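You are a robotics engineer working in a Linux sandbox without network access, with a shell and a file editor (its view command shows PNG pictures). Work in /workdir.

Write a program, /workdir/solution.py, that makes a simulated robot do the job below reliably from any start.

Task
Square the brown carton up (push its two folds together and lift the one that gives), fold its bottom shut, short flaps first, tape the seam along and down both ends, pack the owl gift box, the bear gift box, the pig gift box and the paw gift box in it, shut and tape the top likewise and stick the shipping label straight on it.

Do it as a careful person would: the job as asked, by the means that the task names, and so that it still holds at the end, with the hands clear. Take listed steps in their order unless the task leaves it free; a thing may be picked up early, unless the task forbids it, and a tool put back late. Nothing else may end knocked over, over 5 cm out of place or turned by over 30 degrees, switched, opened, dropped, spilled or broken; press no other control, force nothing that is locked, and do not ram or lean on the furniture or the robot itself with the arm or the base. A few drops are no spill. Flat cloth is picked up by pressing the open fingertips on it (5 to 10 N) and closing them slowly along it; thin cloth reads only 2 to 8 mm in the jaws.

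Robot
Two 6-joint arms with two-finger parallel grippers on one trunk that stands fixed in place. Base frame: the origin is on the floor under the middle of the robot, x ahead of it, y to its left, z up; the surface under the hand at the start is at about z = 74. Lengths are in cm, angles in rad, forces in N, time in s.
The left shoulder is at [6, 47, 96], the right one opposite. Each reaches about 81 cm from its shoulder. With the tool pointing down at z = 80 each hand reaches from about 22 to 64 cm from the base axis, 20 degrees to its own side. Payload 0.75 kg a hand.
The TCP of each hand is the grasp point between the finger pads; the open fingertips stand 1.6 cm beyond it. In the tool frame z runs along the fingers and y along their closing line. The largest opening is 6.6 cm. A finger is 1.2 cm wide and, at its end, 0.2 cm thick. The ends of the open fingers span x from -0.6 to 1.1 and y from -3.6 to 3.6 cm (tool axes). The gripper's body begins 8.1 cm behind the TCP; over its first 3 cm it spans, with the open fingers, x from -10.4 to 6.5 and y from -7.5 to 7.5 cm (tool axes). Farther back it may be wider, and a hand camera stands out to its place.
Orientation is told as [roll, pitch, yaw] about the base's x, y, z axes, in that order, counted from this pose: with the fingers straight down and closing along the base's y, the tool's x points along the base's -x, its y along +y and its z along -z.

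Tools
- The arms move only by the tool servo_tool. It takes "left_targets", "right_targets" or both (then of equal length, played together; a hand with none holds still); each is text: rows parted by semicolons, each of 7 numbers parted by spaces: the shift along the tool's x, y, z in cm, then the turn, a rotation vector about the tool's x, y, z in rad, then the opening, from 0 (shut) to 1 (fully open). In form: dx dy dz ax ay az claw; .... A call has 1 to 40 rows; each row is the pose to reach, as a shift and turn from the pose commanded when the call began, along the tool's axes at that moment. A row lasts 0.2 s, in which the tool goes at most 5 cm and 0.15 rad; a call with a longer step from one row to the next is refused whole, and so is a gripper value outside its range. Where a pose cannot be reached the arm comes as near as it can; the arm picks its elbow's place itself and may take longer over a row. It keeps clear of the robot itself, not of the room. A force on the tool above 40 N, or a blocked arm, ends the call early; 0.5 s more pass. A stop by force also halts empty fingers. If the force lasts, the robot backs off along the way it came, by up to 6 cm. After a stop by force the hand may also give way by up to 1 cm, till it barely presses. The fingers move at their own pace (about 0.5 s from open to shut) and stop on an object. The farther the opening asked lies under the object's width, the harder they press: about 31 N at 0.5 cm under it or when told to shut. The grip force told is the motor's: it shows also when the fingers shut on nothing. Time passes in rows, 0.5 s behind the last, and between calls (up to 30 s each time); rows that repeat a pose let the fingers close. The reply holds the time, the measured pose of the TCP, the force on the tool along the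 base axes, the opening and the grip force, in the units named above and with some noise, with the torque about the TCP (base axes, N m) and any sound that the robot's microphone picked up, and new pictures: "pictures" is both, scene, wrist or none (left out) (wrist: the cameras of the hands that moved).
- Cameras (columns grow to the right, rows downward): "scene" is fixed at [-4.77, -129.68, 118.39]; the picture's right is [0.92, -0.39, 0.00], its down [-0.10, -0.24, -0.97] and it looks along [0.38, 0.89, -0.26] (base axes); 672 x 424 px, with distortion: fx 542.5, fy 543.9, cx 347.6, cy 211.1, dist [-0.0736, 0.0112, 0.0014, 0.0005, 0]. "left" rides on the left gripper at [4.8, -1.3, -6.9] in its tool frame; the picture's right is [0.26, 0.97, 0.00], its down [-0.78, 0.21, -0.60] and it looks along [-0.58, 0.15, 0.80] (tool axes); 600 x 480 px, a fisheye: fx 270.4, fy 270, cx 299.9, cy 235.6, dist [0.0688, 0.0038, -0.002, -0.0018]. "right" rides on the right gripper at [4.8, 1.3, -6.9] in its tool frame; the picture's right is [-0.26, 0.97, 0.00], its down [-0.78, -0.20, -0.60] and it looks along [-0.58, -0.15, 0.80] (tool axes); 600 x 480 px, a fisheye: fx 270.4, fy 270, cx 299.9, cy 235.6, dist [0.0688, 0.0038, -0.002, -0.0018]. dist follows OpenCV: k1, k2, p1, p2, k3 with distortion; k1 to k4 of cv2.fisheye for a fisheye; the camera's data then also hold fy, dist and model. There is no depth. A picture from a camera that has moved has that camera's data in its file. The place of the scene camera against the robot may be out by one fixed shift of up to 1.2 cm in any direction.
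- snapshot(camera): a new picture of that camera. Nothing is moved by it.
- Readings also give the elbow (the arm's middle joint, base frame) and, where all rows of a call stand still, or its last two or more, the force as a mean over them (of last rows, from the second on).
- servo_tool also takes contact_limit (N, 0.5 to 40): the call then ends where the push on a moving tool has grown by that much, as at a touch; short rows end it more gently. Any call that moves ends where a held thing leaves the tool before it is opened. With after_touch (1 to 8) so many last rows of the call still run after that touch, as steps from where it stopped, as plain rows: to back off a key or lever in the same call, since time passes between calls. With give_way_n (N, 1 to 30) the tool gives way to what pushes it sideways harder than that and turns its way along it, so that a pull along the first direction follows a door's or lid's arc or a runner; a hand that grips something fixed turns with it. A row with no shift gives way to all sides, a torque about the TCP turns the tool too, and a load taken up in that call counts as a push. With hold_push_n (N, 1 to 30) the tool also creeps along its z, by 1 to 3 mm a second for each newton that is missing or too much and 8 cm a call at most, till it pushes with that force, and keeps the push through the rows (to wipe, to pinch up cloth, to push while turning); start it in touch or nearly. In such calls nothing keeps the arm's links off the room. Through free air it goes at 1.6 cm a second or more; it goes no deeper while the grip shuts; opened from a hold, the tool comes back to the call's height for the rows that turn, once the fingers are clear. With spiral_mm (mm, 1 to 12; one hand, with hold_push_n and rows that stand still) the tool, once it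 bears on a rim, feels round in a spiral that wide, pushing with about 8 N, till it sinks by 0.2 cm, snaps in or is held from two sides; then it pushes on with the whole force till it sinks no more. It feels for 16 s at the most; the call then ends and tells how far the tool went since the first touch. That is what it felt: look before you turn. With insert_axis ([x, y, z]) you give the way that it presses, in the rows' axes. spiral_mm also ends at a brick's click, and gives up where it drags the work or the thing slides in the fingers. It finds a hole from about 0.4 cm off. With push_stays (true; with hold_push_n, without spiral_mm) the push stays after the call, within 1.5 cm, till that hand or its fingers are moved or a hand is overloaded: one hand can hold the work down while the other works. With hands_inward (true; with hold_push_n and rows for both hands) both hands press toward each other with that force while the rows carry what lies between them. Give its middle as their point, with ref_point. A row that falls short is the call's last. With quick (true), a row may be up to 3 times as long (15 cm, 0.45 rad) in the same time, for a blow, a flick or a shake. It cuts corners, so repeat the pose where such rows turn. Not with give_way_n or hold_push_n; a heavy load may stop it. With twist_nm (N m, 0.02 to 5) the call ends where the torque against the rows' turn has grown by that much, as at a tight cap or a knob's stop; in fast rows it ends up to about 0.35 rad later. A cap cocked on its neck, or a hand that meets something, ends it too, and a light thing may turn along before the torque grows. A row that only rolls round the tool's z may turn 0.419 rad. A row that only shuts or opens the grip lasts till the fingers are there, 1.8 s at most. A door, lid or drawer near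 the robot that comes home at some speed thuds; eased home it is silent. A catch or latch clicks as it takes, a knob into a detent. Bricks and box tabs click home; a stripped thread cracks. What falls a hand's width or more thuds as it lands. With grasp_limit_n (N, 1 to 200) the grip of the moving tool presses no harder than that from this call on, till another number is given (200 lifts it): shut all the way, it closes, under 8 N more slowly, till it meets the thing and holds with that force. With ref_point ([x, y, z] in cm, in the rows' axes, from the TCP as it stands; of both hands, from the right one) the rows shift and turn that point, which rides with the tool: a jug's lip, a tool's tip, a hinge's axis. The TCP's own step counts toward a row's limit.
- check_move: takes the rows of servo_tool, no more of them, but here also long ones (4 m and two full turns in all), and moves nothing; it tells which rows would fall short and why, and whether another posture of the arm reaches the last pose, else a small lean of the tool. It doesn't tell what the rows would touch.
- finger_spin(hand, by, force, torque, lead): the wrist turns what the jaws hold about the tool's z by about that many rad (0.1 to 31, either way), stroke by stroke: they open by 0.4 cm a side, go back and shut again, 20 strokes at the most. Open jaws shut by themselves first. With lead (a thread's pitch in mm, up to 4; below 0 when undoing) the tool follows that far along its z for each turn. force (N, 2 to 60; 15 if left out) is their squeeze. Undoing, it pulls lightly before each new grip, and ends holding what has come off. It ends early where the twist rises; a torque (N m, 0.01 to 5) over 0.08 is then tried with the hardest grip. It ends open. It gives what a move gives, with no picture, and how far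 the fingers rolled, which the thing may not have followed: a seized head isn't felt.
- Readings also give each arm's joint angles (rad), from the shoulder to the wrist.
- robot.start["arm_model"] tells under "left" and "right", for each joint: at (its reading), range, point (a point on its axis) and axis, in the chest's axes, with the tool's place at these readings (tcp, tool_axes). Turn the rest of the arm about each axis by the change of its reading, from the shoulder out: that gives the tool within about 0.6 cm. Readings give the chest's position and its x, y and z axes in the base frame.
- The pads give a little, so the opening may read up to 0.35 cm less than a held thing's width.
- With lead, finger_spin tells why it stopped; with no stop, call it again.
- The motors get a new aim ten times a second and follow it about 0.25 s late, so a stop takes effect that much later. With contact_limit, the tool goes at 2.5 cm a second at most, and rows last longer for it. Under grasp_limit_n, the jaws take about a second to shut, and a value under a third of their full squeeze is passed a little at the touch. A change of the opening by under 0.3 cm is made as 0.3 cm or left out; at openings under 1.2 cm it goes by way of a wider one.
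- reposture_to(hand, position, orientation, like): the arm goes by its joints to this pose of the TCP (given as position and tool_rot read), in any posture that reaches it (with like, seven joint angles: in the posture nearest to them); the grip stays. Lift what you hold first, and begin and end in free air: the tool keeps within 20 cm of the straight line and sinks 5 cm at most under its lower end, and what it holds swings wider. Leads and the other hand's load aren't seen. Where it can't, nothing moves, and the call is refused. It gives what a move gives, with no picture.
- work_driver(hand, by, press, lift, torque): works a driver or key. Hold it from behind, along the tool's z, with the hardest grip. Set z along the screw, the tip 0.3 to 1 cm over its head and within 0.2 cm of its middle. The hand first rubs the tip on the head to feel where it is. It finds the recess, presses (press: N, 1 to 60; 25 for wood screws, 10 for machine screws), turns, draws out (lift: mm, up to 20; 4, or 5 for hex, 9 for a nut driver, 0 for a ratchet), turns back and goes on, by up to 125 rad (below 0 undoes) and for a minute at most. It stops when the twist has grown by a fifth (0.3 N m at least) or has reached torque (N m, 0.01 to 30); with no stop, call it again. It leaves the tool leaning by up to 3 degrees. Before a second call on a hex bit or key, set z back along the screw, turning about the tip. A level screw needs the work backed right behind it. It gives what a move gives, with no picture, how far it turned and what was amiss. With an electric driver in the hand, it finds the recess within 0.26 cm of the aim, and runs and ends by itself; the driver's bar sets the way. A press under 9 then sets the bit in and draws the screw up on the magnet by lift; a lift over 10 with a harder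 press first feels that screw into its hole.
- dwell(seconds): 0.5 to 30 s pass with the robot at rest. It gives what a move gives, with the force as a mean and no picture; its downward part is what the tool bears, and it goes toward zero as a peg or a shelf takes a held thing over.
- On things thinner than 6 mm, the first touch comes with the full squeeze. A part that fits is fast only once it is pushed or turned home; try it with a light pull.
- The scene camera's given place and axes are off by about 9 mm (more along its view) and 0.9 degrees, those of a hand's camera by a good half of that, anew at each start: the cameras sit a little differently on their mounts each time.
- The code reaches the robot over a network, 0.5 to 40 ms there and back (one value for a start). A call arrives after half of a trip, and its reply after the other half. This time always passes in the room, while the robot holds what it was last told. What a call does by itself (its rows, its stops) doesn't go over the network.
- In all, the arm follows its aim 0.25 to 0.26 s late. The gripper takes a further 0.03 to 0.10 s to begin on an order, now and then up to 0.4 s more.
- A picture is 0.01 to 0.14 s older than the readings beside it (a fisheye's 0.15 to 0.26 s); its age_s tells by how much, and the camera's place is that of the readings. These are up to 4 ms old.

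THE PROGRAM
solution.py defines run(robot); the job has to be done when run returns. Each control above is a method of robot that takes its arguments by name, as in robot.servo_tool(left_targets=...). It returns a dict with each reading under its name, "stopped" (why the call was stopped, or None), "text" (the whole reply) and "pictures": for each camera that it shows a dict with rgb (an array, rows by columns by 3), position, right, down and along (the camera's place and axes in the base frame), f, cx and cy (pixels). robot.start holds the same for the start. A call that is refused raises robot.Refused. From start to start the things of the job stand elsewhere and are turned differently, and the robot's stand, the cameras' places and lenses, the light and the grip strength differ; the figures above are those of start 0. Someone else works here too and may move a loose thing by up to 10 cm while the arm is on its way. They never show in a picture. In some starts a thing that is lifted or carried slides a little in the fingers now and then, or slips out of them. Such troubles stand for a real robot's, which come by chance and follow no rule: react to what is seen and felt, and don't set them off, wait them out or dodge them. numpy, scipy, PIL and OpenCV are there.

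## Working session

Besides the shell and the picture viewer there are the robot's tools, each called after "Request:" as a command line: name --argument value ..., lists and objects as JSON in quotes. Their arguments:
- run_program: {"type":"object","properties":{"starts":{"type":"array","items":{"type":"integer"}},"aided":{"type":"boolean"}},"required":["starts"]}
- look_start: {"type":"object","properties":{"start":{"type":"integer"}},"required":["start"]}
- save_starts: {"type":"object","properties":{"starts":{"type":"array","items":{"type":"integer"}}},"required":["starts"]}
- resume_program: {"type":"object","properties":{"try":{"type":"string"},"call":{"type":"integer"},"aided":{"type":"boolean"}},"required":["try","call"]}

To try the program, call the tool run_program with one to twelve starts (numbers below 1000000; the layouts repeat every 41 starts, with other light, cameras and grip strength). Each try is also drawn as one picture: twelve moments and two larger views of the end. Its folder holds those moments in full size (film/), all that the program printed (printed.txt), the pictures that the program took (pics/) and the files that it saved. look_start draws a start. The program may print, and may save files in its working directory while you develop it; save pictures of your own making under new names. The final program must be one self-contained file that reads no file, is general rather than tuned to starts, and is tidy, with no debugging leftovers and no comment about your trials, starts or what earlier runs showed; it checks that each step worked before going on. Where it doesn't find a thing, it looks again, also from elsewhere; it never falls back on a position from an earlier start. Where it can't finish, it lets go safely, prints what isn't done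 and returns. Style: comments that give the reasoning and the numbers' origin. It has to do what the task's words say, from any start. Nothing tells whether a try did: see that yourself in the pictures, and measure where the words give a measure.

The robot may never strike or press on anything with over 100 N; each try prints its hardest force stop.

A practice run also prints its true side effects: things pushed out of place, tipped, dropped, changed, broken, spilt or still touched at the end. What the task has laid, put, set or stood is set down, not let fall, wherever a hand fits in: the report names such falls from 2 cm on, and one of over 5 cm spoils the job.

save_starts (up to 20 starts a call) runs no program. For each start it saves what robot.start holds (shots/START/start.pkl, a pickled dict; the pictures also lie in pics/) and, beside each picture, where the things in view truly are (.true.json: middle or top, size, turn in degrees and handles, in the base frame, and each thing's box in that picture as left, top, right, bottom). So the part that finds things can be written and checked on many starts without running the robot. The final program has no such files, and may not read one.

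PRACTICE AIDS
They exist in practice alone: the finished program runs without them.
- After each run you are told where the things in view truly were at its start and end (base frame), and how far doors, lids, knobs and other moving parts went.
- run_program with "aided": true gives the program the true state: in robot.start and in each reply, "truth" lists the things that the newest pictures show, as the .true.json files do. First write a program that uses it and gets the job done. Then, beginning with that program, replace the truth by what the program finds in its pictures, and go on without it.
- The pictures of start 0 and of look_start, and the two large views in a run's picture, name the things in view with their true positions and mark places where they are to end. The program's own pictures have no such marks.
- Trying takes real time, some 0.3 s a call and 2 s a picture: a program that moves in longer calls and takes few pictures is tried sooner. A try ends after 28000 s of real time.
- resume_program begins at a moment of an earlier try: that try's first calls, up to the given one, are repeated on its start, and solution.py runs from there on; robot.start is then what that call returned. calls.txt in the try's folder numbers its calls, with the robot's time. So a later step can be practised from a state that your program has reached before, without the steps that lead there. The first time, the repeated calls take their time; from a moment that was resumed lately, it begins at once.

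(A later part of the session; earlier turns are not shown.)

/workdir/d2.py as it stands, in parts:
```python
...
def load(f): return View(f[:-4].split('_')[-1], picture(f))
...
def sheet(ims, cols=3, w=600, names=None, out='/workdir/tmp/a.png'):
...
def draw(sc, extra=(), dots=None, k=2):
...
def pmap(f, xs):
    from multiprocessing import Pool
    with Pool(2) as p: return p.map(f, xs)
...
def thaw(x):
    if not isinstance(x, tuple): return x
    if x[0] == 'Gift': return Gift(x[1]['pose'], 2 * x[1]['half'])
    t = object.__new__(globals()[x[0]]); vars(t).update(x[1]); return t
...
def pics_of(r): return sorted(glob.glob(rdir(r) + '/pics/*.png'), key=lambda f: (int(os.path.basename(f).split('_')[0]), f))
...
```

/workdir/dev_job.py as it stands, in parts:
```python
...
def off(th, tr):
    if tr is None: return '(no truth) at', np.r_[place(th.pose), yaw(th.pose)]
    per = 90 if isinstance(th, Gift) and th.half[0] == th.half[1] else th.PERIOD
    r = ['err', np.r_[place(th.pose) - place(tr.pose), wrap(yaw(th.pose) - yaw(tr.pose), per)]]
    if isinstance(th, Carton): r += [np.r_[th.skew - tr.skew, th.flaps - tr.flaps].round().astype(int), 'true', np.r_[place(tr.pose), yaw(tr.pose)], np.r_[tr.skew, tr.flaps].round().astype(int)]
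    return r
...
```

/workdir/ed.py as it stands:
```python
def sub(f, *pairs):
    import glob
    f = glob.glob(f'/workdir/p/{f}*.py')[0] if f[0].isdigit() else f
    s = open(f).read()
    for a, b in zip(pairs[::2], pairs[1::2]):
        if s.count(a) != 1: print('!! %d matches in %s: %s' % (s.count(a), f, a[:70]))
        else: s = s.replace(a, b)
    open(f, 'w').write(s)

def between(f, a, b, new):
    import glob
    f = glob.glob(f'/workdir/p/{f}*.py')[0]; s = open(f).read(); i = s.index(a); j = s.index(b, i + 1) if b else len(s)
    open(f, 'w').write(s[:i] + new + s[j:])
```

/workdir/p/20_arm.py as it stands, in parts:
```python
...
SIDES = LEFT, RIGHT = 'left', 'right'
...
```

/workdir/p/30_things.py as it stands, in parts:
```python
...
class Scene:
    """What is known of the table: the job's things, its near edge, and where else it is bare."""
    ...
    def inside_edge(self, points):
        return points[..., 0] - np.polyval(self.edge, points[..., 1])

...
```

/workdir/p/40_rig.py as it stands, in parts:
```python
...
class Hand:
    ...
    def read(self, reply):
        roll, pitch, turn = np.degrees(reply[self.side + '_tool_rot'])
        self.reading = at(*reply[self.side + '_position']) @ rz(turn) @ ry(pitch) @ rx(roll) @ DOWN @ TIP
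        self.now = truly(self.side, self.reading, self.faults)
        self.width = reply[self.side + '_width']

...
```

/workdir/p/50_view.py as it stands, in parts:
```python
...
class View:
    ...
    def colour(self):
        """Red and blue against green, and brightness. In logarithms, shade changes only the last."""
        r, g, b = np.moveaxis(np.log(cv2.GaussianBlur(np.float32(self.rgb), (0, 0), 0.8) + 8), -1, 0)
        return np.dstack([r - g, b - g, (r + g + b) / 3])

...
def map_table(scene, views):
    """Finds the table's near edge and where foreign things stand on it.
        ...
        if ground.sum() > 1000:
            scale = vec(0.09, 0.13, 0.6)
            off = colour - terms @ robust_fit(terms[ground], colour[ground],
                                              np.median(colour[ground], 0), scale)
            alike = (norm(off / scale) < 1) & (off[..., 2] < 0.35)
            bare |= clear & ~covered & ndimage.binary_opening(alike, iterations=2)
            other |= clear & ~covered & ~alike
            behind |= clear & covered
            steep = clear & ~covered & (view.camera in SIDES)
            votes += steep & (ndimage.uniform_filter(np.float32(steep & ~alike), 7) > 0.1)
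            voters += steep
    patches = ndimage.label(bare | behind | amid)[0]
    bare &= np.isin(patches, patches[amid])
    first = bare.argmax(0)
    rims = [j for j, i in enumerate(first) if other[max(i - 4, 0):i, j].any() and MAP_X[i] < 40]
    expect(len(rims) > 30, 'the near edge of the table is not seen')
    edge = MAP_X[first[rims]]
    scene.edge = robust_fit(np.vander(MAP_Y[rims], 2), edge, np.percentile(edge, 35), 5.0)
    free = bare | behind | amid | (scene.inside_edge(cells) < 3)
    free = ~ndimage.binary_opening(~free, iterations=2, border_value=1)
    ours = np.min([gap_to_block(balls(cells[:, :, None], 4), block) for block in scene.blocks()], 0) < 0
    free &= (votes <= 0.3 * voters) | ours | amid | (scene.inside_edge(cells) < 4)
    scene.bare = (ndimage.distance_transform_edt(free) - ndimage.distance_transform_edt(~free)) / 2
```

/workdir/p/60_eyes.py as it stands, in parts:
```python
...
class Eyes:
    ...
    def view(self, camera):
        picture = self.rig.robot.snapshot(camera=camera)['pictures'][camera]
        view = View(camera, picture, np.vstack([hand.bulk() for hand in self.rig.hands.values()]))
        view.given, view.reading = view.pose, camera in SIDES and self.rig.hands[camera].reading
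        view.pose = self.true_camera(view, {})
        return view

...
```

```bash
cd /workdir && cat p/10_geometry.py p/30_things.py
```

```text
"""Makes up a flat carton, packs four gift boxes in it, tapes it shut and labels it.

The parts of this file, in order: geometry, the arms' kinematics and bulk, the things and the
room that they leave, driving the arms, seeing, planning each step, and the job itself.

Lengths are in cm, angles in degrees, forces in N. A pose is a 4 x 4 matrix, or an array of
them: planning lays out every way of doing a step as an array [option, waypoint] and rates them
all at once. A hand's pose is that of the point between the ends of its fingers.
"""
import itertools
from collections import namedtuple
from contextlib import suppress
from functools import lru_cache, partial
from types import SimpleNamespace

import cv2
import numpy as np
from scipy import ndimage
from scipy.linalg import block_diag
from scipy.spatial.transform import Rotation


class Trouble(Exception):
    """A step can't be done as things stand, or didn't work."""


def expect(condition, complaint):
    if not condition:
        raise Trouble(complaint)


# ==== Geometry ====================================================================================

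Y, Z = np.eye(3)[1:]
inv = np.linalg.inv


def norm(vectors):
    return np.sqrt(np.einsum('...i,...i', vectors, vectors))


def vec(*numbers):
    return np.array(numbers, float)


def sin(angle):
    return np.sin(np.radians(angle))


def cos(angle):
    return np.cos(np.radians(angle))


def atan2(y, x):
    return np.degrees(np.arctan2(y, x))


def wrap(angle, period=360):
    return (angle + period / 2) % period - period / 2


def at(x=0.0, y=0.0, z=0.0):
    """The pose that shifts by x, y, z."""
    shift = np.stack(np.broadcast_arrays(x, y, z), -1)
    pose = np.tile(np.eye(4), shift.shape[:-1] + (1, 1))
    pose[..., :3, 3] = shift
    return pose


def about(axis, angle):
    """The pose that turns about axis 0, 1 or 2."""
    pose = at(np.zeros(np.shape(angle)))
    i, j = (axis + 1) % 3, (axis + 2) % 3
    pose[..., i, i] = pose[..., j, j] = cos(angle)
    pose[..., j, i] = sin(angle)
    pose[..., i, j] = -pose[..., j, i]
    return pose


rx, ry, rz = (partial(about, axis) for axis in range(3))
DOWN = ry(180)  # the tool's axes at orientation [0, 0, 0]


def pointing(azimuth, lean, roll=0.0, tilt=0.0):
    """Fingers `lean` from straight down toward `azimuth`, and `tilt` to the left of that.

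    At roll 0 they close across the lean, with the hand's camera on the underside.
    """
    return rz(azimuth) @ rx(tilt) @ ry(-np.asarray(lean)) @ rz(roll) @ DOWN


def place(pose):
    return pose[..., :3, 3]


def yaw(pose):
    return atan2(pose[..., 1, 0], pose[..., 0, 0])


def apply(pose, points):
    """Points [n, 3] given in the pose's frame, in the frame that the pose is given in."""
    return np.asarray(points) @ np.swapaxes(pose[..., :3, :3], -1, -2) + pose[..., None, :3, 3]


def to_steps(pose):
    """A pose as six numbers: its shift and its rotation vector."""
    turn = Rotation.from_matrix(pose[..., :3, :3].reshape(-1, 3, 3)).as_rotvec(degrees=True)
    return np.concatenate([place(pose), turn.reshape(place(pose).shape)], -1)


def from_steps(steps):
    steps = np.asarray(steps, float)
    pose = at(steps[..., 0], steps[..., 1], steps[..., 2])
    turn = Rotation.from_rotvec(steps[..., 3:].reshape(-1, 3), degrees=True).as_matrix()
    pose[..., :3, :3] = turn.reshape(steps.shape[:-1] + (3, 3))
    return pose


def blend(first, last, share):
    return first @ from_steps(np.multiply.outer(share, to_steps(inv(first) @ last)))


def apart(first, last):
    """The distance and the angle between two poses."""
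    steps = to_steps(inv(first) @ last)
    return norm(steps[..., :3]), norm(steps[..., 3:])


def near(first, last, distance, angle):
    return max(np.divide(apart(first, last), (distance, angle))) < 1


def lattice(*ranges):
    return np.array(list(itertools.product(*ranges)), float)


def options(**ranges):
    """Every combination of the values; each is a column, to broadcast against waypoints."""
    return SimpleNamespace(**dict(zip(ranges, lattice(*ranges.values()).T[..., None])))


def chain(*paths):
    """Paths [option, waypoint] joined end to end."""
    count = max(len(path) for path in paths)
    return np.concatenate([np.broadcast_to(path, (count,) + path.shape[1:]) for path in paths], 1)


# ==== The things ==================================================================================
# Their measures were taken from the things themselves.

TABLE = 74.0

# A block is a solid cuboid. Balls whose depth is under `bare` may touch it.
Block = namedtuple('Block', 'pose half bare', defaults=[-1.0])


def gap_to_block(bulk, block):
    out = np.abs(apply(inv(block.pose), bulk[..., :3])) - block.half
    deepest = np.maximum(np.maximum(out[..., 0], out[..., 1]), out[..., 2])
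    gaps = norm(np.maximum(out, 0)) + np.minimum(deepest, 0) - bulk[..., 3]
    return np.where(bulk[..., 4] < block.bare, 99, gaps).min(-1)


def worked_on(blocks, bare):
    return [block._replace(bare=bare) for block in blocks]


def filling(half, radius):
    """Balls that line a cuboid from within, its corners included."""
    inner = np.maximum(np.asarray(half) - 0.6 * radius, 0)
    grid = lattice(*(np.linspace(-h, h, int(np.ceil(h / radius / 1.3)) + 1) for h in inner))
    return balls(grid[np.isclose(np.abs(grid), inner).any(1)], radius)


def dashed(corners, step):
    """A closed line through the corners, cut into dashes [n, 2, 3] of about that length."""
    points = np.vstack([np.linspace(a, b, int(norm(b - a) / step + 0.6) or 1, endpoint=False)
                        for a, b in zip(corners, np.roll(corners, -1, 0))])
    return np.stack([points, np.roll(points, -1, 0)], 1)


def rectangle(pose, x, y, step=0.8):
    return dashed(apply(pose, [(x, y, 0), (-x, y, 0), (-x, -y, 0), (x, -y, 0)]), step)


def circle(centre, radius):
    return dashed(centre + place(rz(np.arange(0, 360, 12)) @ at(radius)), np.inf)


def faces_of(block, step):
    """The rims of a block's six faces."""
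    turns = [rx(0), rx(180), rx(90), rx(-90), ry(90), ry(-90)]
    sizes = [np.abs(block.half @ turn[:3, :3]) for turn in turns]
    return [rectangle(block.pose @ turn @ at(z=z), x, y, step) for turn, (x, y, z) in zip(turns, sizes)]


def outline_of(*rims):
    """The dashes of these rims; of two that lie on each other, only one."""
    dashes = np.concatenate(rims)
    middles = dashes.mean(1)
    return dashes[~np.tril(norm(middles[:, None] - middles) < 0.15, -1).any(1)]


class Thing:
    """Something with a pose. Its blocks (`parts`), the edges that can be seen on it (`outline`) and
    the blocks that bear its colour (`painted`) are given in its own frame."""
    parts = ()
    painted = property(lambda self: self.parts)
    PERIOD = 180  # turned by so much, it looks the same
    CLEAR = 0.8  # about this share of its outline shows as edges in a picture
    SURE = 0.9  # a guess of this merit ends the search for it
    WEIGHT, BALANCE, CONTACT = 0.0, 0 * Z, 0 * Z  # where a held thing is heavy, or pushed with

    def __init__(self, pose):
        self.pose = pose

    @property
    def upright(self):
        return self.pose[2, 2] > 0.7

    @property
    def middle(self):
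        return place(self.pose @ np.mean([part.pose for part in self.painted], 0))

    def but(self, **changes):
        twin = object.__new__(type(self))
        vars(twin).update(vars(self), **changes)
        return twin

    def blocks(self):
        return [part._replace(pose=self.pose @ part.pose) for part in self.parts]

    def fallen(self):
        """The thing on the table under where it is, in each way that it can rest, the nearest first."""
        ground = at(*place(self.pose)[:2], TABLE) @ rz(yaw(self.pose))
        return [self.but(pose=ground @ rest)
                for rest in sorted(self.rests, key=lambda rest: -rest[2, :3] @ self.pose[2, :3])]

    def varied(self, change, frame):
        """The thing shifted and turned by six numbers, in the given frame."""
        return self.but(pose=frame @ from_steps(change[:6]) @ inv(frame) @ self.pose)


GIFT_SIZES = {'owl': (9.2, 5.4, 4.2), 'bear': (7.0, 5.0, 3.2),
              'pig': (5.2, 5.2, 3.4), 'paw': (5.2, 5.2, 2.8)}


class Gift(Thing):
    """A gift box. Its frame is at its middle, with z up."""
    rests = property(lambda self: at(z=self.half[2] + vec(0, 4)))  # it may lie on a packed one

    def __init__(self, pose, size):
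        super().__init__(pose)
        self.half = vec(*size) / 2
        self.parts = [Block(at(), self.half)]
        self.bulk = filling(self.half, 0.9)
        x, y, z = self.half
        self.outline = outline_of(*faces_of(self.parts[0], 0.7), rectangle(at(z=z), 0.88 * x, 0.88 * y))


class Label(Thing):
    """The label. Its frame is at the middle of the end that overhangs the feeder, with x along it."""
    HALF = vec(5.7, 3.8, 0.05)
    parts, outline = [Block(at(HALF[0]), HALF)], rectangle(at(HALF[0]), *HALF[:2])
    bulk = moved(at(HALF[0]), filling(HALF, 1.0))


class Feeder(Thing):
    """The feeder with the label on it, in the label's frame."""
    HEIGHT, PERIOD = 7.5, 360
    parts = [Block(at(8.7, 0, -3.8), vec(5.4, 5.9, 3.7)), *Label.parts]
    painted, outline = Label.parts, outline_of(Label.outline, *faces_of(parts[0], 1.0))


class Gun(Thing):
    """The tape gun. Its frame is at the middle of the handle, with x toward the nose and z along
    the roll's axis, which is upright while it lies on the table."""
    HEIGHT, WEIGHT, PERIOD, CLEAR, SURE = 2.9, 4.0, 360, 0.7, 1.1
    BALANCE, HUB = vec(11, 1.5, 0), vec(12.7, 2.47, 0)
    CONTACT = ROLLER = vec(23.45, -3.3, 0)
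    # On either side, on its handle's end and its roller, or anyhow on its roll.
    rests = [*at(z=vec(HEIGHT, 2.1, 1.7)) @ ry(vec(0, -4, -7)) @ rx(vec(0, 180, 90)),
             *at(HUB[0], 0, 5.3) @ ry(np.linspace(-21, 48, 7)) @ rx(-90) @ at(*-HUB)]
    parts = [Block(at(0.28), vec(6.15, 1.0, 1.45)), Block(at(21, -1), vec(4.0, 3.6, 2.7)),
             Block(at(*HUB), vec(5.1, 2.7, 2.6)), Block(at(*HUB), vec(2.7, 5.1, 2.6))]
    rims = outline_of(*faces_of(parts[0], 1.0), circle(HUB + 2.7 * Z, 3.55),
                      circle(HUB + 2.4 * Z, 5.3), circle(HUB - 2.4 * Z, 5.3))
    plate = dashed(vec((5.45, -1.65, 0), (5.45, 3.95, 0), (15.8, 3.95, 0), (23.85, -3, 0),
                       (23.25, -4, 0), (19, -2.85, 0)) - HEIGHT * Z, 1.0)
    tape = rectangle(at(20.5, 1.8) @ rz(-47.5) @ rx(90), 5.7, 2.4)
    bulk = np.vstack([balls(lattice((-4.5, -1, 2.5), [0], [0]), 1.9),
                      balls(HUB + place(rz(np.arange(0, 360, 60)) @ at(3)), 3.0),
                      balls([(19.5, -1, 0), (22.5, -2.3, 0), (22.5, 0.5, 0)], 2.7)])

    @property
    def capsized(self):
        """Then it shows the metal plate that it should lie on, which hides most of the roll."""
        return self.pose[2, 2] < -0.7

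    @property
    def painted(self):
        return [self.parts[0], Block(at(*self.HUB + 2.7 * Z), vec(2.8, 2.8, 0))][:1 if self.capsized else 2]

    @property
    def outline(self):
        x, y, _ = self.rims[:, 0].T
        if self.capsized:
            return np.vstack([self.rims[(x < 5.4) | (y > 4)], self.plate])
        return self.rims if self.upright else np.vstack([self.rims, self.plate, self.tape])


# The carton: half its inner length and width, its walls' height from crease to crease, the length
# of a flap, and the board's thickness.
LENGTH, WIDTH, WALL, FLAP, BOARD = 11.0, 8.0, 10.1, 8.0, 0.35
DEPTH = WALL / 2 + FLAP  # from the middle of a wall to the end of its flap
SHORT, LONG = (0, 1), (2, 3)  # the flaps at +x and -x, and at -y and +y


class Flat(Thing):
    """The carton as it comes. Its frame is on the table under the middle of its lower long wall,
    with x toward the top flaps and y toward the left fold."""
    MIDDLE, HALF = at(0, -WIDTH, 0.6), vec(DEPTH, LENGTH + WIDTH, 0.6)
    ANGLE = 2  # the short walls' slope, by which the right fold stands 0.55 cm off the table
    parts = [Block(MIDDLE, HALF)]
    bulk = moved(MIDDLE, filling(HALF, 1.0))
    outline = rectangle(MIDDLE @ rx(-1) @ at(z=0.2), *HALF[:2])


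class Carton(Thing):
    """The squared carton. Its frame is in the middle of the rim that is worked on, level with the
    long flaps' creases, with x along the seam and z out of the carton.

    `flaps` are the angles of that rim's flaps, 0 when straight and 90 when shut. `floored` says
    that the other end is shut, `skew` by how much the walls are out of square.
    """
    HALVES = WIDTH, WIDTH, LENGTH, LENGTH

    def __init__(self, pose, flaps=(0, 0, 0, 0), floored=False, skew=0.0):
        super().__init__(pose)
        self.flaps, self.floored, self.skew = vec(*flaps), floored, skew

    @property
    def height(self):
        return WALL + (BOARD / 2 if self.floored else FLAP)

    def standing(self, x, y, azimuth):
        return self.but(pose=at(x, y, TABLE + self.height) @ rz(azimuth))

    def fallen(self):
        """Standing, or lying on a long wall; with one end shut, also upside down."""
        shut = self.floored or self.flaps.min() > 80
        carton = Carton(None, floored=shut).standing(*self.middle[:2], yaw(self.pose))
        middle = carton.pose @ at(z=WIDTH + BOARD - carton.height)
        facing = 180 * (self.pose[:3, 2] @ middle[:3, 1] > 0)
        lying = [carton.but(pose=middle @ rz(turn) @ rx(90) @ at(z=WALL / 2)) for turn in (facing, facing + 180)]
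        return [carton, *lying, Carton(None, [90] * 4).put_at(carton)][:4 if shut else 2]

    def put_at(self, other):
        return self.standing(*place(other.pose)[:2], yaw(other.pose))

    def with_flaps(self, pair, angle):
        flaps = self.flaps.copy()
        flaps[list(pair)] = angle
        return self.but(flaps=flaps)

    @property
    def creases(self):
        """A frame at the middle of each flap's crease: x points inward, z out of the carton.
        The short flaps are creased one board lower, so that the long ones can lie on them."""
        ends = rz(vec(180, 0)) @ at(-LENGTH) @ rz(self.skew) @ at(-BOARD / 2, 0, -BOARD)
        sides = rz(vec(90, -90) + self.skew) @ at(-WIDTH) @ rz(-self.skew) @ at(-BOARD / 2)
        return np.concatenate([ends, sides])

    @property
    def parts(self):
        """The four flaps, then the four walls."""
        creases, down = self.creases, self.height / 2
        flaps, walls = creases @ ry(self.flaps) @ at(z=FLAP / 2), creases @ at(z=-down)
        return ([Block(p, vec(BOARD / 2, h, FLAP / 2)) for p, h in zip(flaps, self.HALVES)]
                + [Block(p, vec(BOARD / 2, h, down)) for p, h in zip(walls, self.HALVES)])

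    def panels(self, step):
        """The rims of the flaps, which are cut 0.25 cm narrow, and of the walls."""
        rims = []
        for crease, angle, half, low in zip(self.creases, self.flaps, self.HALVES, (BOARD, BOARD, 0, 0)):
            down = self.height / 2 - low
            rims += [rectangle(crease @ ry(angle) @ at(z=FLAP / 2) @ ry(-90), FLAP / 2, half - 0.25, step),
                     rectangle(crease @ at(z=-down) @ ry(-90), down, half + BOARD / 2, step)]
        return rims

    @property
    def outline(self):
        return np.concatenate(self.panels(1.0))

    def varied(self, change, frame):
        return super().varied(change, frame).but(skew=self.skew + change[6], flaps=self.flaps + change[7:])

    @property
    def bulk(self):
        top = FLAP * max(0, cos(self.flaps).max())
        half = vec(LENGTH + BOARD, WIDTH + BOARD, (top + self.height) / 2)
        return moved(at(z=top - half[2]), filling(half, 2.5))


def raised(flat, angle):
    """The carton as it lies once its short walls have risen so, with its frame at the bottom rim."""
    middle = at(-WALL / 2, -WIDTH * cos(angle), BOARD + WIDTH * sin(angle))
    return Carton(flat.pose @ middle @ rz(-90) @ rx(90), skew=angle - 90)


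def flattened(carton):
    """The reverse: how a lying carton would lie if flat, and how far its short walls have risen."""
    if isinstance(carton, Flat):
        return carton, Flat.ANGLE
    angle = 90 + carton.skew
    pose = carton.pose @ inv(raised(Flat(at()), angle).pose)
    return Flat(at(*place(pose)[:2], TABLE) @ rz(yaw(pose))), angle


# ==== The room that is left =======================================================================

# The robot's own bench, the arms' feet and the post behind them.
FIXED = [Block(at(-2.5, 0, 80.3), vec(20.5, 60, 3)), Block(at(-22, 3, 125), vec(5, 9, 45)),
         Block(at(5, 47, 88), vec(9, 9, 5)), Block(at(5, -47, 88), vec(9, 9, 5))]
TABLE_TOP = Block(at(50, 0, TABLE - 50), vec(200, 200, 50))
MAP_X, MAP_Y = np.arange(10, 95, 0.5), np.arange(-95, 70, 0.5)

# One way of doing a step: the hand and its waypoints, the least clearance on the way, how much is
# wrong with it in all, the balls that it sweeps, and the values of the options that it took.
Plan = namedtuple('Plan', 'side path room cost swept choice')


def shortfall(room, enough):
    """What too little clearance costs; a collision costs far more."""
    return np.maximum(enough - room, 0) ** 2 + 30 * np.maximum(0.1 - room, 0)


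def total_cost(plans):
    return sum(plan.cost for plan in plans)


def least_room(plans):
    return min(plan.room for plan in plans)


class Scene:
    """What is known of the table: the job's things, its near edge, and where else it is bare."""

    def __init__(self):
        self.things = {}
        self.edge = vec(0, 17)  # x = edge[0] * y + edge[1]
        # Distance from the nearest foreign thing. Until the table has been seen it is taken to
        # be covered with them, about 20 cm high.
        self.bare = np.full((len(MAP_X), len(MAP_Y)), -9.0)

    def blocks(self, *left_out):
        return [block for name, thing in self.things.items() if name not in left_out
                for block in thing.blocks()]

    def without(self, *names, **added):
        scene = Scene()
        scene.edge, scene.bare = self.edge, self.bare
        scene.things = {name: thing for name, thing in self.things.items() if name not in names} | added
        return scene

    def inside_edge(self, points):
        return points[..., 0] - np.polyval(self.edge, points[..., 1])

    def gap_to_foreign(self, bulk):
        """Of foreign things only the ground is known. They are taken to rise from it at 2 in 1,
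        which is steeper than the leaflet that leans behind the work."""
        i = np.clip((bulk[..., 0] - MAP_X[0]) * 2, 0, len(MAP_X) - 1).astype(int)
        j = np.clip((bulk[..., 1] - MAP_Y[0]) * 2, 0, len(MAP_Y) - 1).astype(int)
        rise = np.maximum(bulk[..., 2] - TABLE - 2, 0)
        return (0.9 * self.bare[i, j] + 0.45 * rise - bulk[..., 3]).min(-1)

    def gaps(self, bulk, blocks, bare=3.0):
        """Clearances of a set of balls, one for each obstacle, along the last axis."""
        blocks = [TABLE_TOP._replace(bare=bare), *FIXED, *blocks]
        gaps = [self.gap_to_foreign(bulk), *(gap_to_block(bulk, block) for block in blocks)]
        return np.stack(np.broadcast_arrays(*gaps), -1)

    def ranked(self, side, paths, claw, blocks, choices, cost=0.0, load=NOTHING, beside=NOTHING,
               enough=2.0, count=1):
        """The best few of the paths. Each clearance under `enough` adds to an option's cost.

        `beside` are the other arm's balls. Options are looked at in the order of what their
        joints alone cost, until none that is left can be better.
        """
        joints, span = posture(side, paths)
        jumps = np.abs(np.diff(joints, axis=1)).max((1, 2), initial=0) > 120
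        slack = np.where(jumps, -9, joint_room(joints, span).min(1))
        floor = np.ravel(cost) + shortfall(slack, enough)
        order, plans = np.argsort(floor), []
        for first in range(0, len(order), 24):
            batch = order[first:first + 24]
            if len(plans) == count and floor[batch[0]] >= plans[-1].cost - 0.3:
                break
            bulk = arm_bulk(side, joints[batch], claw, load)
            these = [b._replace(pose=b.pose[batch]) if b.pose.ndim == 4 else b for b in blocks]
            gaps = np.column_stack([self.gaps(bulk, these).min(1),
                                    gap_to_itself(bulk, load).min(1),
                                    gap_between(bulk, beside).min(1)])
            costs = floor[batch] + shortfall(gaps, enough).sum(1)
            plans += [Plan(side, paths[i], min(slack[i], gaps[k].min()), costs[k], bulk[k],
                           SimpleNamespace(**{name: v[i, 0] for name, v in vars(choices).items()}))
                      for k, i in enumerate(batch)]
            plans = sorted(plans, key=lambda plan: plan.cost)[:count]
        return plans

    def best(self, *args, **kwargs):
        return self.ranked(*args, **kwargs)[0]


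def tightened(plan, room, enough=2.0):
    """The plan with one more clearance taken into account."""
    return plan._replace(room=min(plan.room, room), cost=plan.cost + shortfall(room, enough))


def best_pair(lefts, rights):
    """Of two hands' plans, played together, the pair that goes best. Each arm may be 1 cm from
    where it is read, so they keep 1 cm more from each other than from things."""
    lowest, best = np.inf, None
    for left, right in sorted(itertools.product(lefts, rights), key=lambda pair: pair[0].cost + pair[1].cost):
        if left.cost + right.cost < lowest - 0.2:
            right = tightened(right, gap_between(left.swept, right.swept).min() - 1)
            if left.cost + right.cost < lowest:
                lowest, best = left.cost + right.cost, (left, right)
    return best
```

```bash
cd /workdir && cat d2.py; ls tmp/sv*
```

```text
import pickle, glob, json, sys, os, time
from PIL import Image
for _f in sorted(glob.glob('/workdir/p/[1-8]*.py')): exec(compile(open(_f).read(), _f, 'exec'))
np.set_printoptions(suppress=True, linewidth=200, precision=2)
def rdir(n=None):
    return sorted(glob.glob('/workdir/runs/*'))[-1] if n is None else glob.glob('/workdir/runs/%03d_start%s' % (n if isinstance(n, tuple) else (int(n), '*')))[0]
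def picture(f):
    d = json.load(open(f[:-4] + '.json')); d['rgb'] = np.array(Image.open(f).convert('RGB')); return d
def load(f): return View(f[:-4].split('_')[-1], picture(f))
def shot(n):
    T = {}
    for f in glob.glob(f'/workdir/shots/{n}/pics/*.true.json'):
        for t in json.load(open(f))['things']: T[t['name']] = t
    return pickle.load(open(f'/workdir/shots/{n}/start.pkl', 'rb')), T
def sheet(ims, cols=3, w=600, names=None, out='/workdir/tmp/a.png'):
    o = []
    for k, im in enumerate(ims):
        name = str(names[k]) if names else ''
        if isinstance(im, str):
            name = name or os.path.basename(im)[:-4]
            f = im; im = np.array(Image.open(im).convert('RGB'))
            if f.endswith('left.png') or f.endswith('right.png'): im = im[::-1, ::-1]
        if im.ndim == 2: im = np.dstack([np.uint8(np.clip(im * 255., 0, 255))] * 3)
        im = cv2.resize(np.ascontiguousarray(im), (w, int(im.shape[0] * w / im.shape[1])), interpolation=cv2.INTER_AREA if w < im.shape[1] else cv2.INTER_CUBIC)
        cv2.putText(im, name, (4, 14), 0, 0.45, (255, 255, 0), 1, cv2.LINE_AA)
        o.append(im)
    rows = [o[i:i + cols] for i in range(0, len(o), cols)]
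    hs = [max(i.shape[0] for i in r) for r in rows]
    W = np.zeros((sum(hs), w * min(cols, len(o)), 3), np.uint8); y = 0
    for r, h in zip(rows, hs):
        for k, im in enumerate(r): W[y:y + im.shape[0], k * w:(k + 1) * w] = im
        y += h
    Image.fromarray(W).save(out)
exec(open('/workdir/truth.py').read())
def start_views(S):
    arms = np.vstack([Hand(s, S).bulk() for s in SIDES])
    return [View(c, S['pictures'][c], arms) for c in ('left', 'right', 'scene')]
def start_scene(n):
    f = f'/workdir/tmp/scene{n}.pkl'
    S, T = shot(n); sc = Scene()
    for k in (*GIFT_SIZES, 'feeder', 'flat'): sc.things[k.replace('flat', 'carton')] = true_thing(T, k)
    if os.path.exists(f):
        G, sc.edge, sc.bare = pickle.load(open(f, 'rb')); sc.things['gun'] = Gun(G); return S, sc
    V = start_views(S); v = V[2]
    # register the scene camera by the true boxes' pixels, then find the gun by its red parts
    red = np.float32((v.colour[..., 0] > .65) & (v.colour[..., 1] > -.35))
    o = options(x=np.arange(20, 62, .7), y=np.arange(-80, -32, .7), a=np.arange(-30, 46, 3))
    P = np.vstack([lattice(np.linspace(-5.7, 6, 9), (-.9, .9), (-1.3, 1.5)), Gun.HUB + place(rz(np.arange(0, 360, 15)) @ at(3.3, 0, 2.8))])
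    G = (at(o.x, o.y, 76.9) @ rz(o.a))[:, 0]
    s = np.concatenate([v.sample(cv2.GaussianBlur(red, (0, 0), 1.5), v.project(apply(g, P))).mean(1) for g in np.array_split(G, 8)])
    sc.things['gun'] = Gun(G[s.argmax()])
    map_table(sc, V)
    pickle.dump((G[s.argmax()], sc.edge, sc.bare), open(f, 'wb'))
    return S, sc
def draw(sc, extra=(), dots=None, k=2):
    im = np.dstack([np.where(sc.bare > 0, 255, 170)] * 3).astype(np.uint8)
    im[MAP_X[:, None] < np.polyval(sc.edge, MAP_Y)] = (200, 220, 255)
    im = cv2.resize(im[::-1, ::-1].copy(), None, fx=k / 2, fy=k / 2, interpolation=cv2.INTER_NEAREST)
    px = lambda P: np.int32(np.c_[(MAP_Y[-1] - P[:, 1]), (MAP_X[-1] - P[:, 0])] * k)
    if dots is not None:
        for p in px(dots): cv2.circle(im, tuple(map(int, p)), 0, (255, 120, 255))
    for col, bl in [((0, 0, 0), sc.blocks())] + [(c, t.blocks()) for c, t in zip([(255, 0, 0), (0, 160, 0), (0, 0, 255), (200, 120, 0)], extra)]:
        for b in bl: cv2.polylines(im, [cv2.convexHull(px(apply(b.pose, lattice(*[(-h, h) for h in b.half]))))], True, col, 1)
    return im
def overlay(v, pose, dashes, blocks=(), col=(0, 255, 0), k=1, im=None):
    im = cv2.resize(v.rgb, None, fx=k, fy=k, interpolation=cv2.INTER_CUBIC) if im is None else im
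    d = dashes[~hidden(place(pose), dashes.mean(1), blocks)]
    for a, b in (v.project(d, pose) + .5) * k - .5:
        cv2.line(im, tuple(np.int32(16 * a).tolist()), tuple(np.int32(16 * (a + .5 * (b - a))).tolist()), col, 1, cv2.LINE_AA, 4)
    return im
def pmap(f, xs):
    from multiprocessing import Pool
    with Pool(2) as p: return p.map(f, xs)
def old_log(r):
    """yields (n, reply, truth so far) of an experiment run"""
    T = {}
    for e in pickle.load(open(rdir(r) + '/log.pkl', 'rb')):
        t = e['reply'].get('truth') or []
        now = {x['name']: x for x in (t['things'] if isinstance(t, dict) else t)}
        T = {**T, **now}
        yield e['n'], e['reply'], T
def bare_bulk(reply): return np.vstack([Hand(s, reply).bulk() for s in SIDES])
import zlib
def log_of(r):
    d = rdir(r); L = pickle.load(open(d + '/log.pkl', 'rb'))
    if not os.path.exists(d + '/crc.pkl'):
        pickle.dump({zlib.crc32(np.array(Image.open(f).convert('RGB')).tobytes()): f for f in glob.glob(d + '/pics/*.png')}, open(d + '/crc.pkl', 'wb'))
    F = pickle.load(open(d + '/crc.pkl', 'rb'))
    for s in L['shots']: s['file'] = F.get(s['crc'])
    return L
def eyes_of(n):
    S, T = shot(n); rig = Rig(SimpleNamespace(start=S), Scene()); E = Eyes(rig); E.views = [E.view(c, S) for c in (LEFT, RIGHT, 'scene')]; E.find_casts(); return E, T
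def err(th, tr):
    if tr is None: return vec(0, 0, 0)
    per = 90 if isinstance(th, Gift) and th.half[0] == th.half[1] else th.PERIOD
    return vec(*(place(th.pose) - place(tr.pose))[:2], wrap(yaw(th.pose) - yaw(tr.pose), per))
SHAPES = {'carton': Flat(at(z=TABLE)), 'gun': Gun(at(z=TABLE + Gun.HEIGHT)), 'feeder': Feeder(at(z=TABLE + Feeder.HEIGHT)), **{name: Gift(at(z=TABLE + size[2] / 2), size) for name, size in GIFT_SIZES.items()}}
def show(v, *things, k=1, mask=None):
    im = cv2.resize(v.rgb if mask is None else np.uint8(v.rgb * (1 - .6 * mask[..., None]) + .6 * mask[..., None] * (255, 0, 255)), None, fx=k, fy=k, interpolation=cv2.INTER_CUBIC)
    for t, c in zip(things, [(0, 255, 0), (255, 0, 0), (0, 160, 255)] + [(255, 255, 0)] * 9):
        if t is not None: overlay(v, v.pose, apply(t.pose, t.outline), t.blocks(), c, k, im)
    return im
def thaw(x):
    if not isinstance(x, tuple): return x
    if x[0] == 'Gift': return Gift(x[1]['pose'], 2 * x[1]['half'])
    t = object.__new__(globals()[x[0]]); vars(t).update(x[1]); return t
def job_at(r, k):
    L = log_of(r); S = L['states'][k]; n = int(rdir(r).split('start')[-1]) % 41
    job = Job(SimpleNamespace(Refused=KeyError, start=shot(min(n, 39))[0])); job.things.update({k: thaw(v) for k, v in S['things'].items()}); job.scene.edge, job.scene.bare = S['map']; job.eyes.mounts, job.eyes.casts = S['eyes']
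    for k, v in S['job'].items(): setattr(job, k, thaw(v))
    for s, h in job.rig.hands.items(): vars(h).update(S['hands'][s])
    return job, L
def surveyed(r):
    """Eyes of a run just before calibration"""
    L = log_of(r); C = L['states']['cal']; F = pickle.load(open(rdir(r) + '/crc.pkl', 'rb'))
    E = object.__new__(Eyes); E.scene = Scene(); E.rig = Rig(SimpleNamespace(start=shot(0)[0]), E.scene); E.mounts = dict.fromkeys(MOUNT, np.zeros(6)); E.views = []
    for c, crc, reading, arms in C['views']:
        v = View(c, picture(F[crc]), arms); v.given, v.reading = v.pose, reading; E.views.append(v)
    E.scene.things.update({k: thaw(v) for k, v in C['things'].items()}); E.casts = C.get('casts') or L['states'][1]['eyes'][1]
    return E, C['T']
def look_at(r, k, L=None):
    """(eyes, views, before, after, true, look) of a logged look"""
    L = L or log_of(r); F = pickle.load(open(rdir(r) + '/crc.pkl', 'rb')); l = L['looks'][k]; V = []
    for c, crc, pose in l['views']: v = View(c, picture(F[crc]), l['arms']); v.pose = pose; V.append(v)
    E = object.__new__(Eyes); E.scene = SimpleNamespace(blocks=lambda *a: [Block(*b) for b in l['others']], things={l['name']: thaw(l['before'])}); E.casts = l['casts']
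    E.rig = SimpleNamespace(random=np.random.default_rng(0), wait=lambda s: 0, hands={s: SimpleNamespace(now=l.get('tip')) for s in SIDES}); E.view = lambda c: [v for v in V if v.camera == c][0]
    return E, V, thaw(l['before']), thaw(l['after']), thaw(l['true']), l
def looks_sheet(r, ks, w=450, cols=4):
    ims = []
    for k in ks:
        E, V, b, a, t, l = look_at(r, k); ims += [show(v, a, t)[::-1, ::-1] if v.camera in SIDES else show(v, a, t) for v in V]
    sheet(ims, cols, w)
def trace(r, t0, t1, side=RIGHT, F=np.eye(4), P=np.eye(4)):
    for rep, h in log_of(r)['calls']:
        if t0 <= rep['t'] <= t1:
            a, n, f = h[side]; R = F[:3, :3].T
            print(rep['t'], 'aim', place(inv(F) @ a @ P).round(1), 'miss', (R @ place((n - a) @ P)).round(1), '%.0f°' % apart(a, n)[1], 'F', (R @ f).round(), 'felt', -(R @ rep[side + '_wrist_force']).round(), rep.get('heard') or '')
def film(r, t):
    return min(glob.glob(rdir(r) + '/film/*'), key=lambda f: abs(float(f.split('_')[-1][:-5]) - t))
def legs(r, end='top', t0=0):
    last = None
    for s in log_of(r)['shots']:
        if s['reply']['t'] < t0: continue
        v = tuple(round(s['T'].get(f'brown carton {n} {end} flap', {'now': np.nan})['now'], 1) for n in ('left', 'right', 'front', 'back'))
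        if v != last: print(int(s['reply']['t']), v, end='; ')
        last = v
    print()

def freeze(x): return (type(x).__name__, {k: v for k, v in vars(x).items() if k != 'parts'}) if isinstance(x, Thing) else x
def dry_at(n, k):
    S = pickle.load(open(f'/workdir/tmp/dry{n}_{k}.pkl', 'rb')); job = Job(SimpleNamespace(Refused=KeyError, start=shot(n)[0]))
    job.things.update({k: thaw(v) for k, v in S['things'].items()}); job.scene.edge, job.scene.bare = S['map']
    for k, v in S['job'].items(): setattr(job, k, thaw(v))
    return job
def pics_of(r): return sorted(glob.glob(rdir(r) + '/pics/*.png'), key=lambda f: (int(os.path.basename(f).split('_')[0]), f))
def replay_survey(r, hook=None):
    """the survey of a final-build try, from its pictures alone"""
    S = shot(0)[0]; rig = Rig(SimpleNamespace(start=S), Scene()); E = Eyes(rig); fs = pics_of(r)
    mount = {s: inv(rig.hands[s].reading) @ View(s, S['pictures'][s]).pose for s in SIDES}
    def put(s, pose): h = rig.hands[s]; h.reading = pose; h.now = h.aim = truly(s, pose, h.faults)
    for s, f in zip(SIDES, fs): put(s, load(f).pose @ inv(mount[s]))
    fs = fs[3:]
    def snapshot(camera):
        f = next(f for f in fs if f.endswith(camera + '.png')); fs.remove(f)
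        if camera in SIDES: put(camera, load(f).pose @ inv(mount[camera]))
        return {'pictures': {camera: picture(f)}}
    rig.robot.snapshot = snapshot; rig.wait = lambda s: 0; rig.travel = lambda *a: 0; rig.rest = lambda *ss: [put(s, REST[s]) for s in ss]
    if hook: hook(E)
    E.survey(); return E

def eyes_after_survey(r):
    f = f'/workdir/tmp/eyes{r[0]}_{r[1]}.pkl'
    if not os.path.exists(f):
        E = replay_survey(r)
        pickle.dump((E.mounts, E.casts, {s: h.faults for s, h in E.rig.hands.items()}, {k: freeze(v) for k, v in E.scene.things.items()}, E.scene.edge, E.scene.bare), open(f, 'wb'))
    S = shot(0)[0]; rig = Rig(SimpleNamespace(start=S), Scene()); E = Eyes(rig)
    mount = {s: inv(rig.hands[s].reading) @ View(s, S['pictures'][s]).pose for s in SIDES}
    E.mounts, E.casts, faults, things, E.scene.edge, E.scene.bare = pickle.load(open(f, 'rb'))
    E.scene.things.update({k: thaw(v) for k, v in things.items()})
    for s in SIDES: rig.hands[s].faults = faults[s]
    rig.wait = lambda s: 0
    def put(s, pose): h = rig.hands[s]; h.reading = pose; h.now = h.aim = truly(s, pose, h.faults)
    def at_pics(*ns, claw=1.0):
        fs = [glob.glob(f'{rdir(r)}/pics/{n:03d}_*.png')[0] for n in ns]; F = {f[:-4].split('_')[-1]: f for f in fs}
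        for s in SIDES: put(s, load(F[s]).pose @ inv(mount[s]) if s in F else REST[s]); rig.hands[s].claw = claw
        rig.robot.snapshot = lambda camera: {'pictures': {camera: picture(F[camera])}}
        return list(F)
    E.at_pics = at_pics
    return E
def told(c): return f'{place(c.pose).round(1)} {yaw(c.pose):.0f} skew {c.skew:.1f} flaps {c.flaps.round()}'
tmp/sv108_101.pkl
tmp/sv108_111.pkl
tmp/sv108_57.pkl
tmp/sv108_73.pkl
tmp/sv108_74.pkl
tmp/sv108_75.pkl
tmp/sv108_76.pkl
tmp/sv108_79.pkl
tmp/sv116_109.pkl
tmp/sv116_113.pkl
tmp/sv116_116.pkl
tmp/sv116_117.pkl
tmp/sv116_120.pkl
tmp/sv116_139.pkl
tmp/sv116_142.pkl
tmp/sv116_152.pkl
```

```bash
cd /workdir && export OMP_NUM_THREADS=1 OPENBLAS_NUM_THREADS=1 && cat > tmp/sv.py <<'EOF'
exec(open('/workdir/d2.py').read())
def cached(f):
    vs, things = pickle.load(open(f, 'rb'))
    r = tuple(int(x) for x in f.split('sv')[-1][:-4].split('_'))
    fs = pics_of(r)
    ref = {c: load(next(p for p in fs if p.endswith(c + '.png'))) for c in ('left', 'right', 'scene')}
    V = []
    for d in vs:
        v = object.__new__(View); vars(v).update(d); v.angles, v.radii = ref[v.camera].angles, ref[v.camera].radii; V.append(v)
    sc = Scene(); sc.things.update({k: thaw(t) for k, t in things.items()})
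    return sc, V
FS = sorted(glob.glob('/workdir/tmp/sv1*.pkl'))
def one(f):
    sc, V = cached(f); map_table(sc, V); return draw(sc, k=2.4)
if __name__ == '__main__':
    ims = pmap(one, FS)
    sheet(ims, 4, 396, names=[f.split('sv')[-1][:-4] for f in FS])
EOF
time python3 tmp/sv.py
```

```text
real	0m9.253s
user	0m13.656s
sys	0m2.323s
```

View /workdir/tmp/a.png

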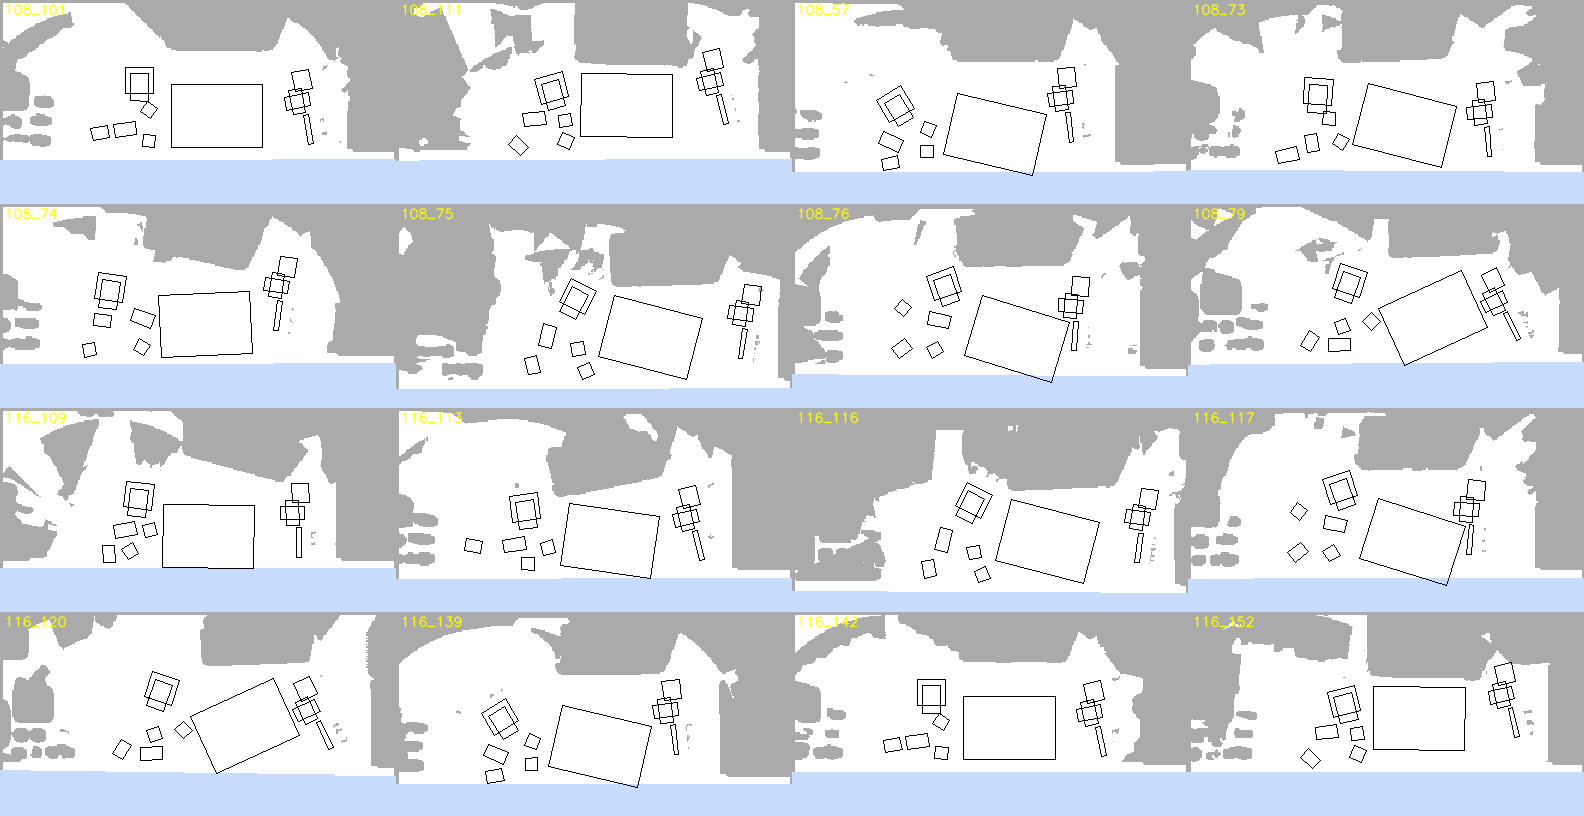

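```bash
cd /workdir && export OMP_NUM_THREADS=1 OPENBLAS_NUM_THREADS=1 && cat > tmp/e.py <<'EOF'
from ed import *
sub('50', """            steep = clear & ~covered & (view.camera in SIDES)
            votes += steep & (ndimage.uniform_filter(np.float32(steep & ~alike), 7) > 0.1)
""", """            # A slim thing as pale as the table is still brighter than the ground on either side.
            odd = ~alike | (ndimage.white_tophat(colour[..., 2], 9) > 0.15) & (off[..., 2] > 0.08)
            steep = clear & ~covered & (view.camera in SIDES)
            votes += steep & (ndimage.uniform_filter(np.float32(steep & odd), 7) > 0.1)
""")
EOF
PYTHONPATH=. python3 tmp/e.py && time python3 tmp/sv.py
```

```text
real	0m9.250s
user	0m14.717s
sys	0m2.332s
```

View /workdir/tmp/a.png

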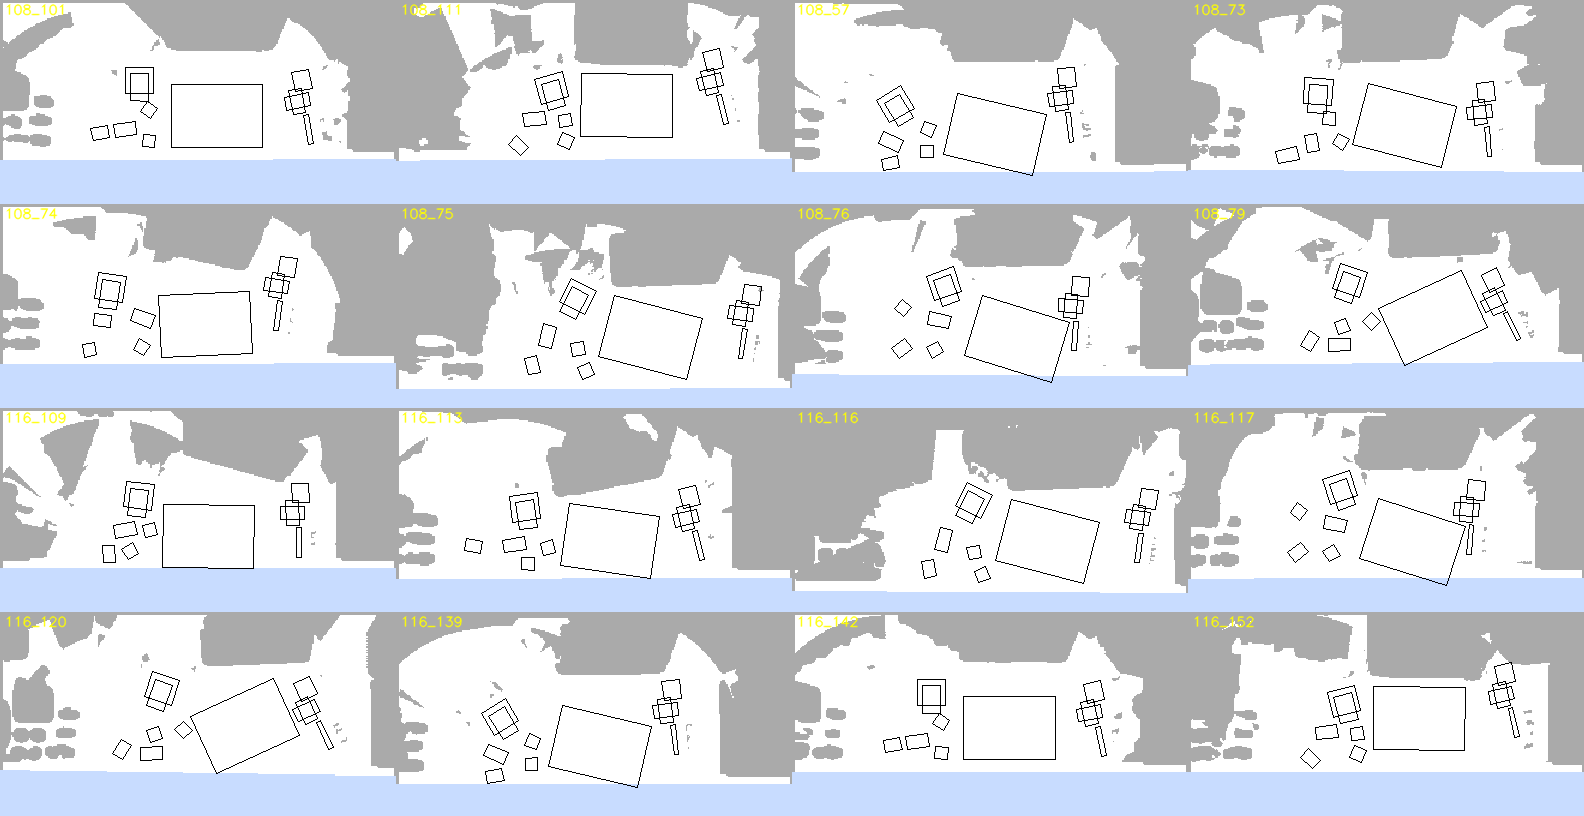

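```bash
cd /workdir && export OMP_NUM_THREADS=1 OPENBLAS_NUM_THREADS=1 && cat > tmp/e.py <<'EOF'
from ed import *
sub('50', """    free &= (votes <= 0.3 * voters) | ours | amid | (scene.inside_edge(cells) < 4)
""", """    spots = ndimage.label((votes > 0.3 * voters) & ~ours & ~amid & (scene.inside_edge(cells) >= 4))[0]
    free &= (spots == 0) | (np.bincount(spots.ravel())[spots] < 40)  # specks under 10 cm2 are glints
""")
EOF
PYTHONPATH=. python3 tmp/e.py && time python3 tmp/sv.py
```

```text
real	0m8.773s
user	0m14.407s
sys	0m2.037s
```

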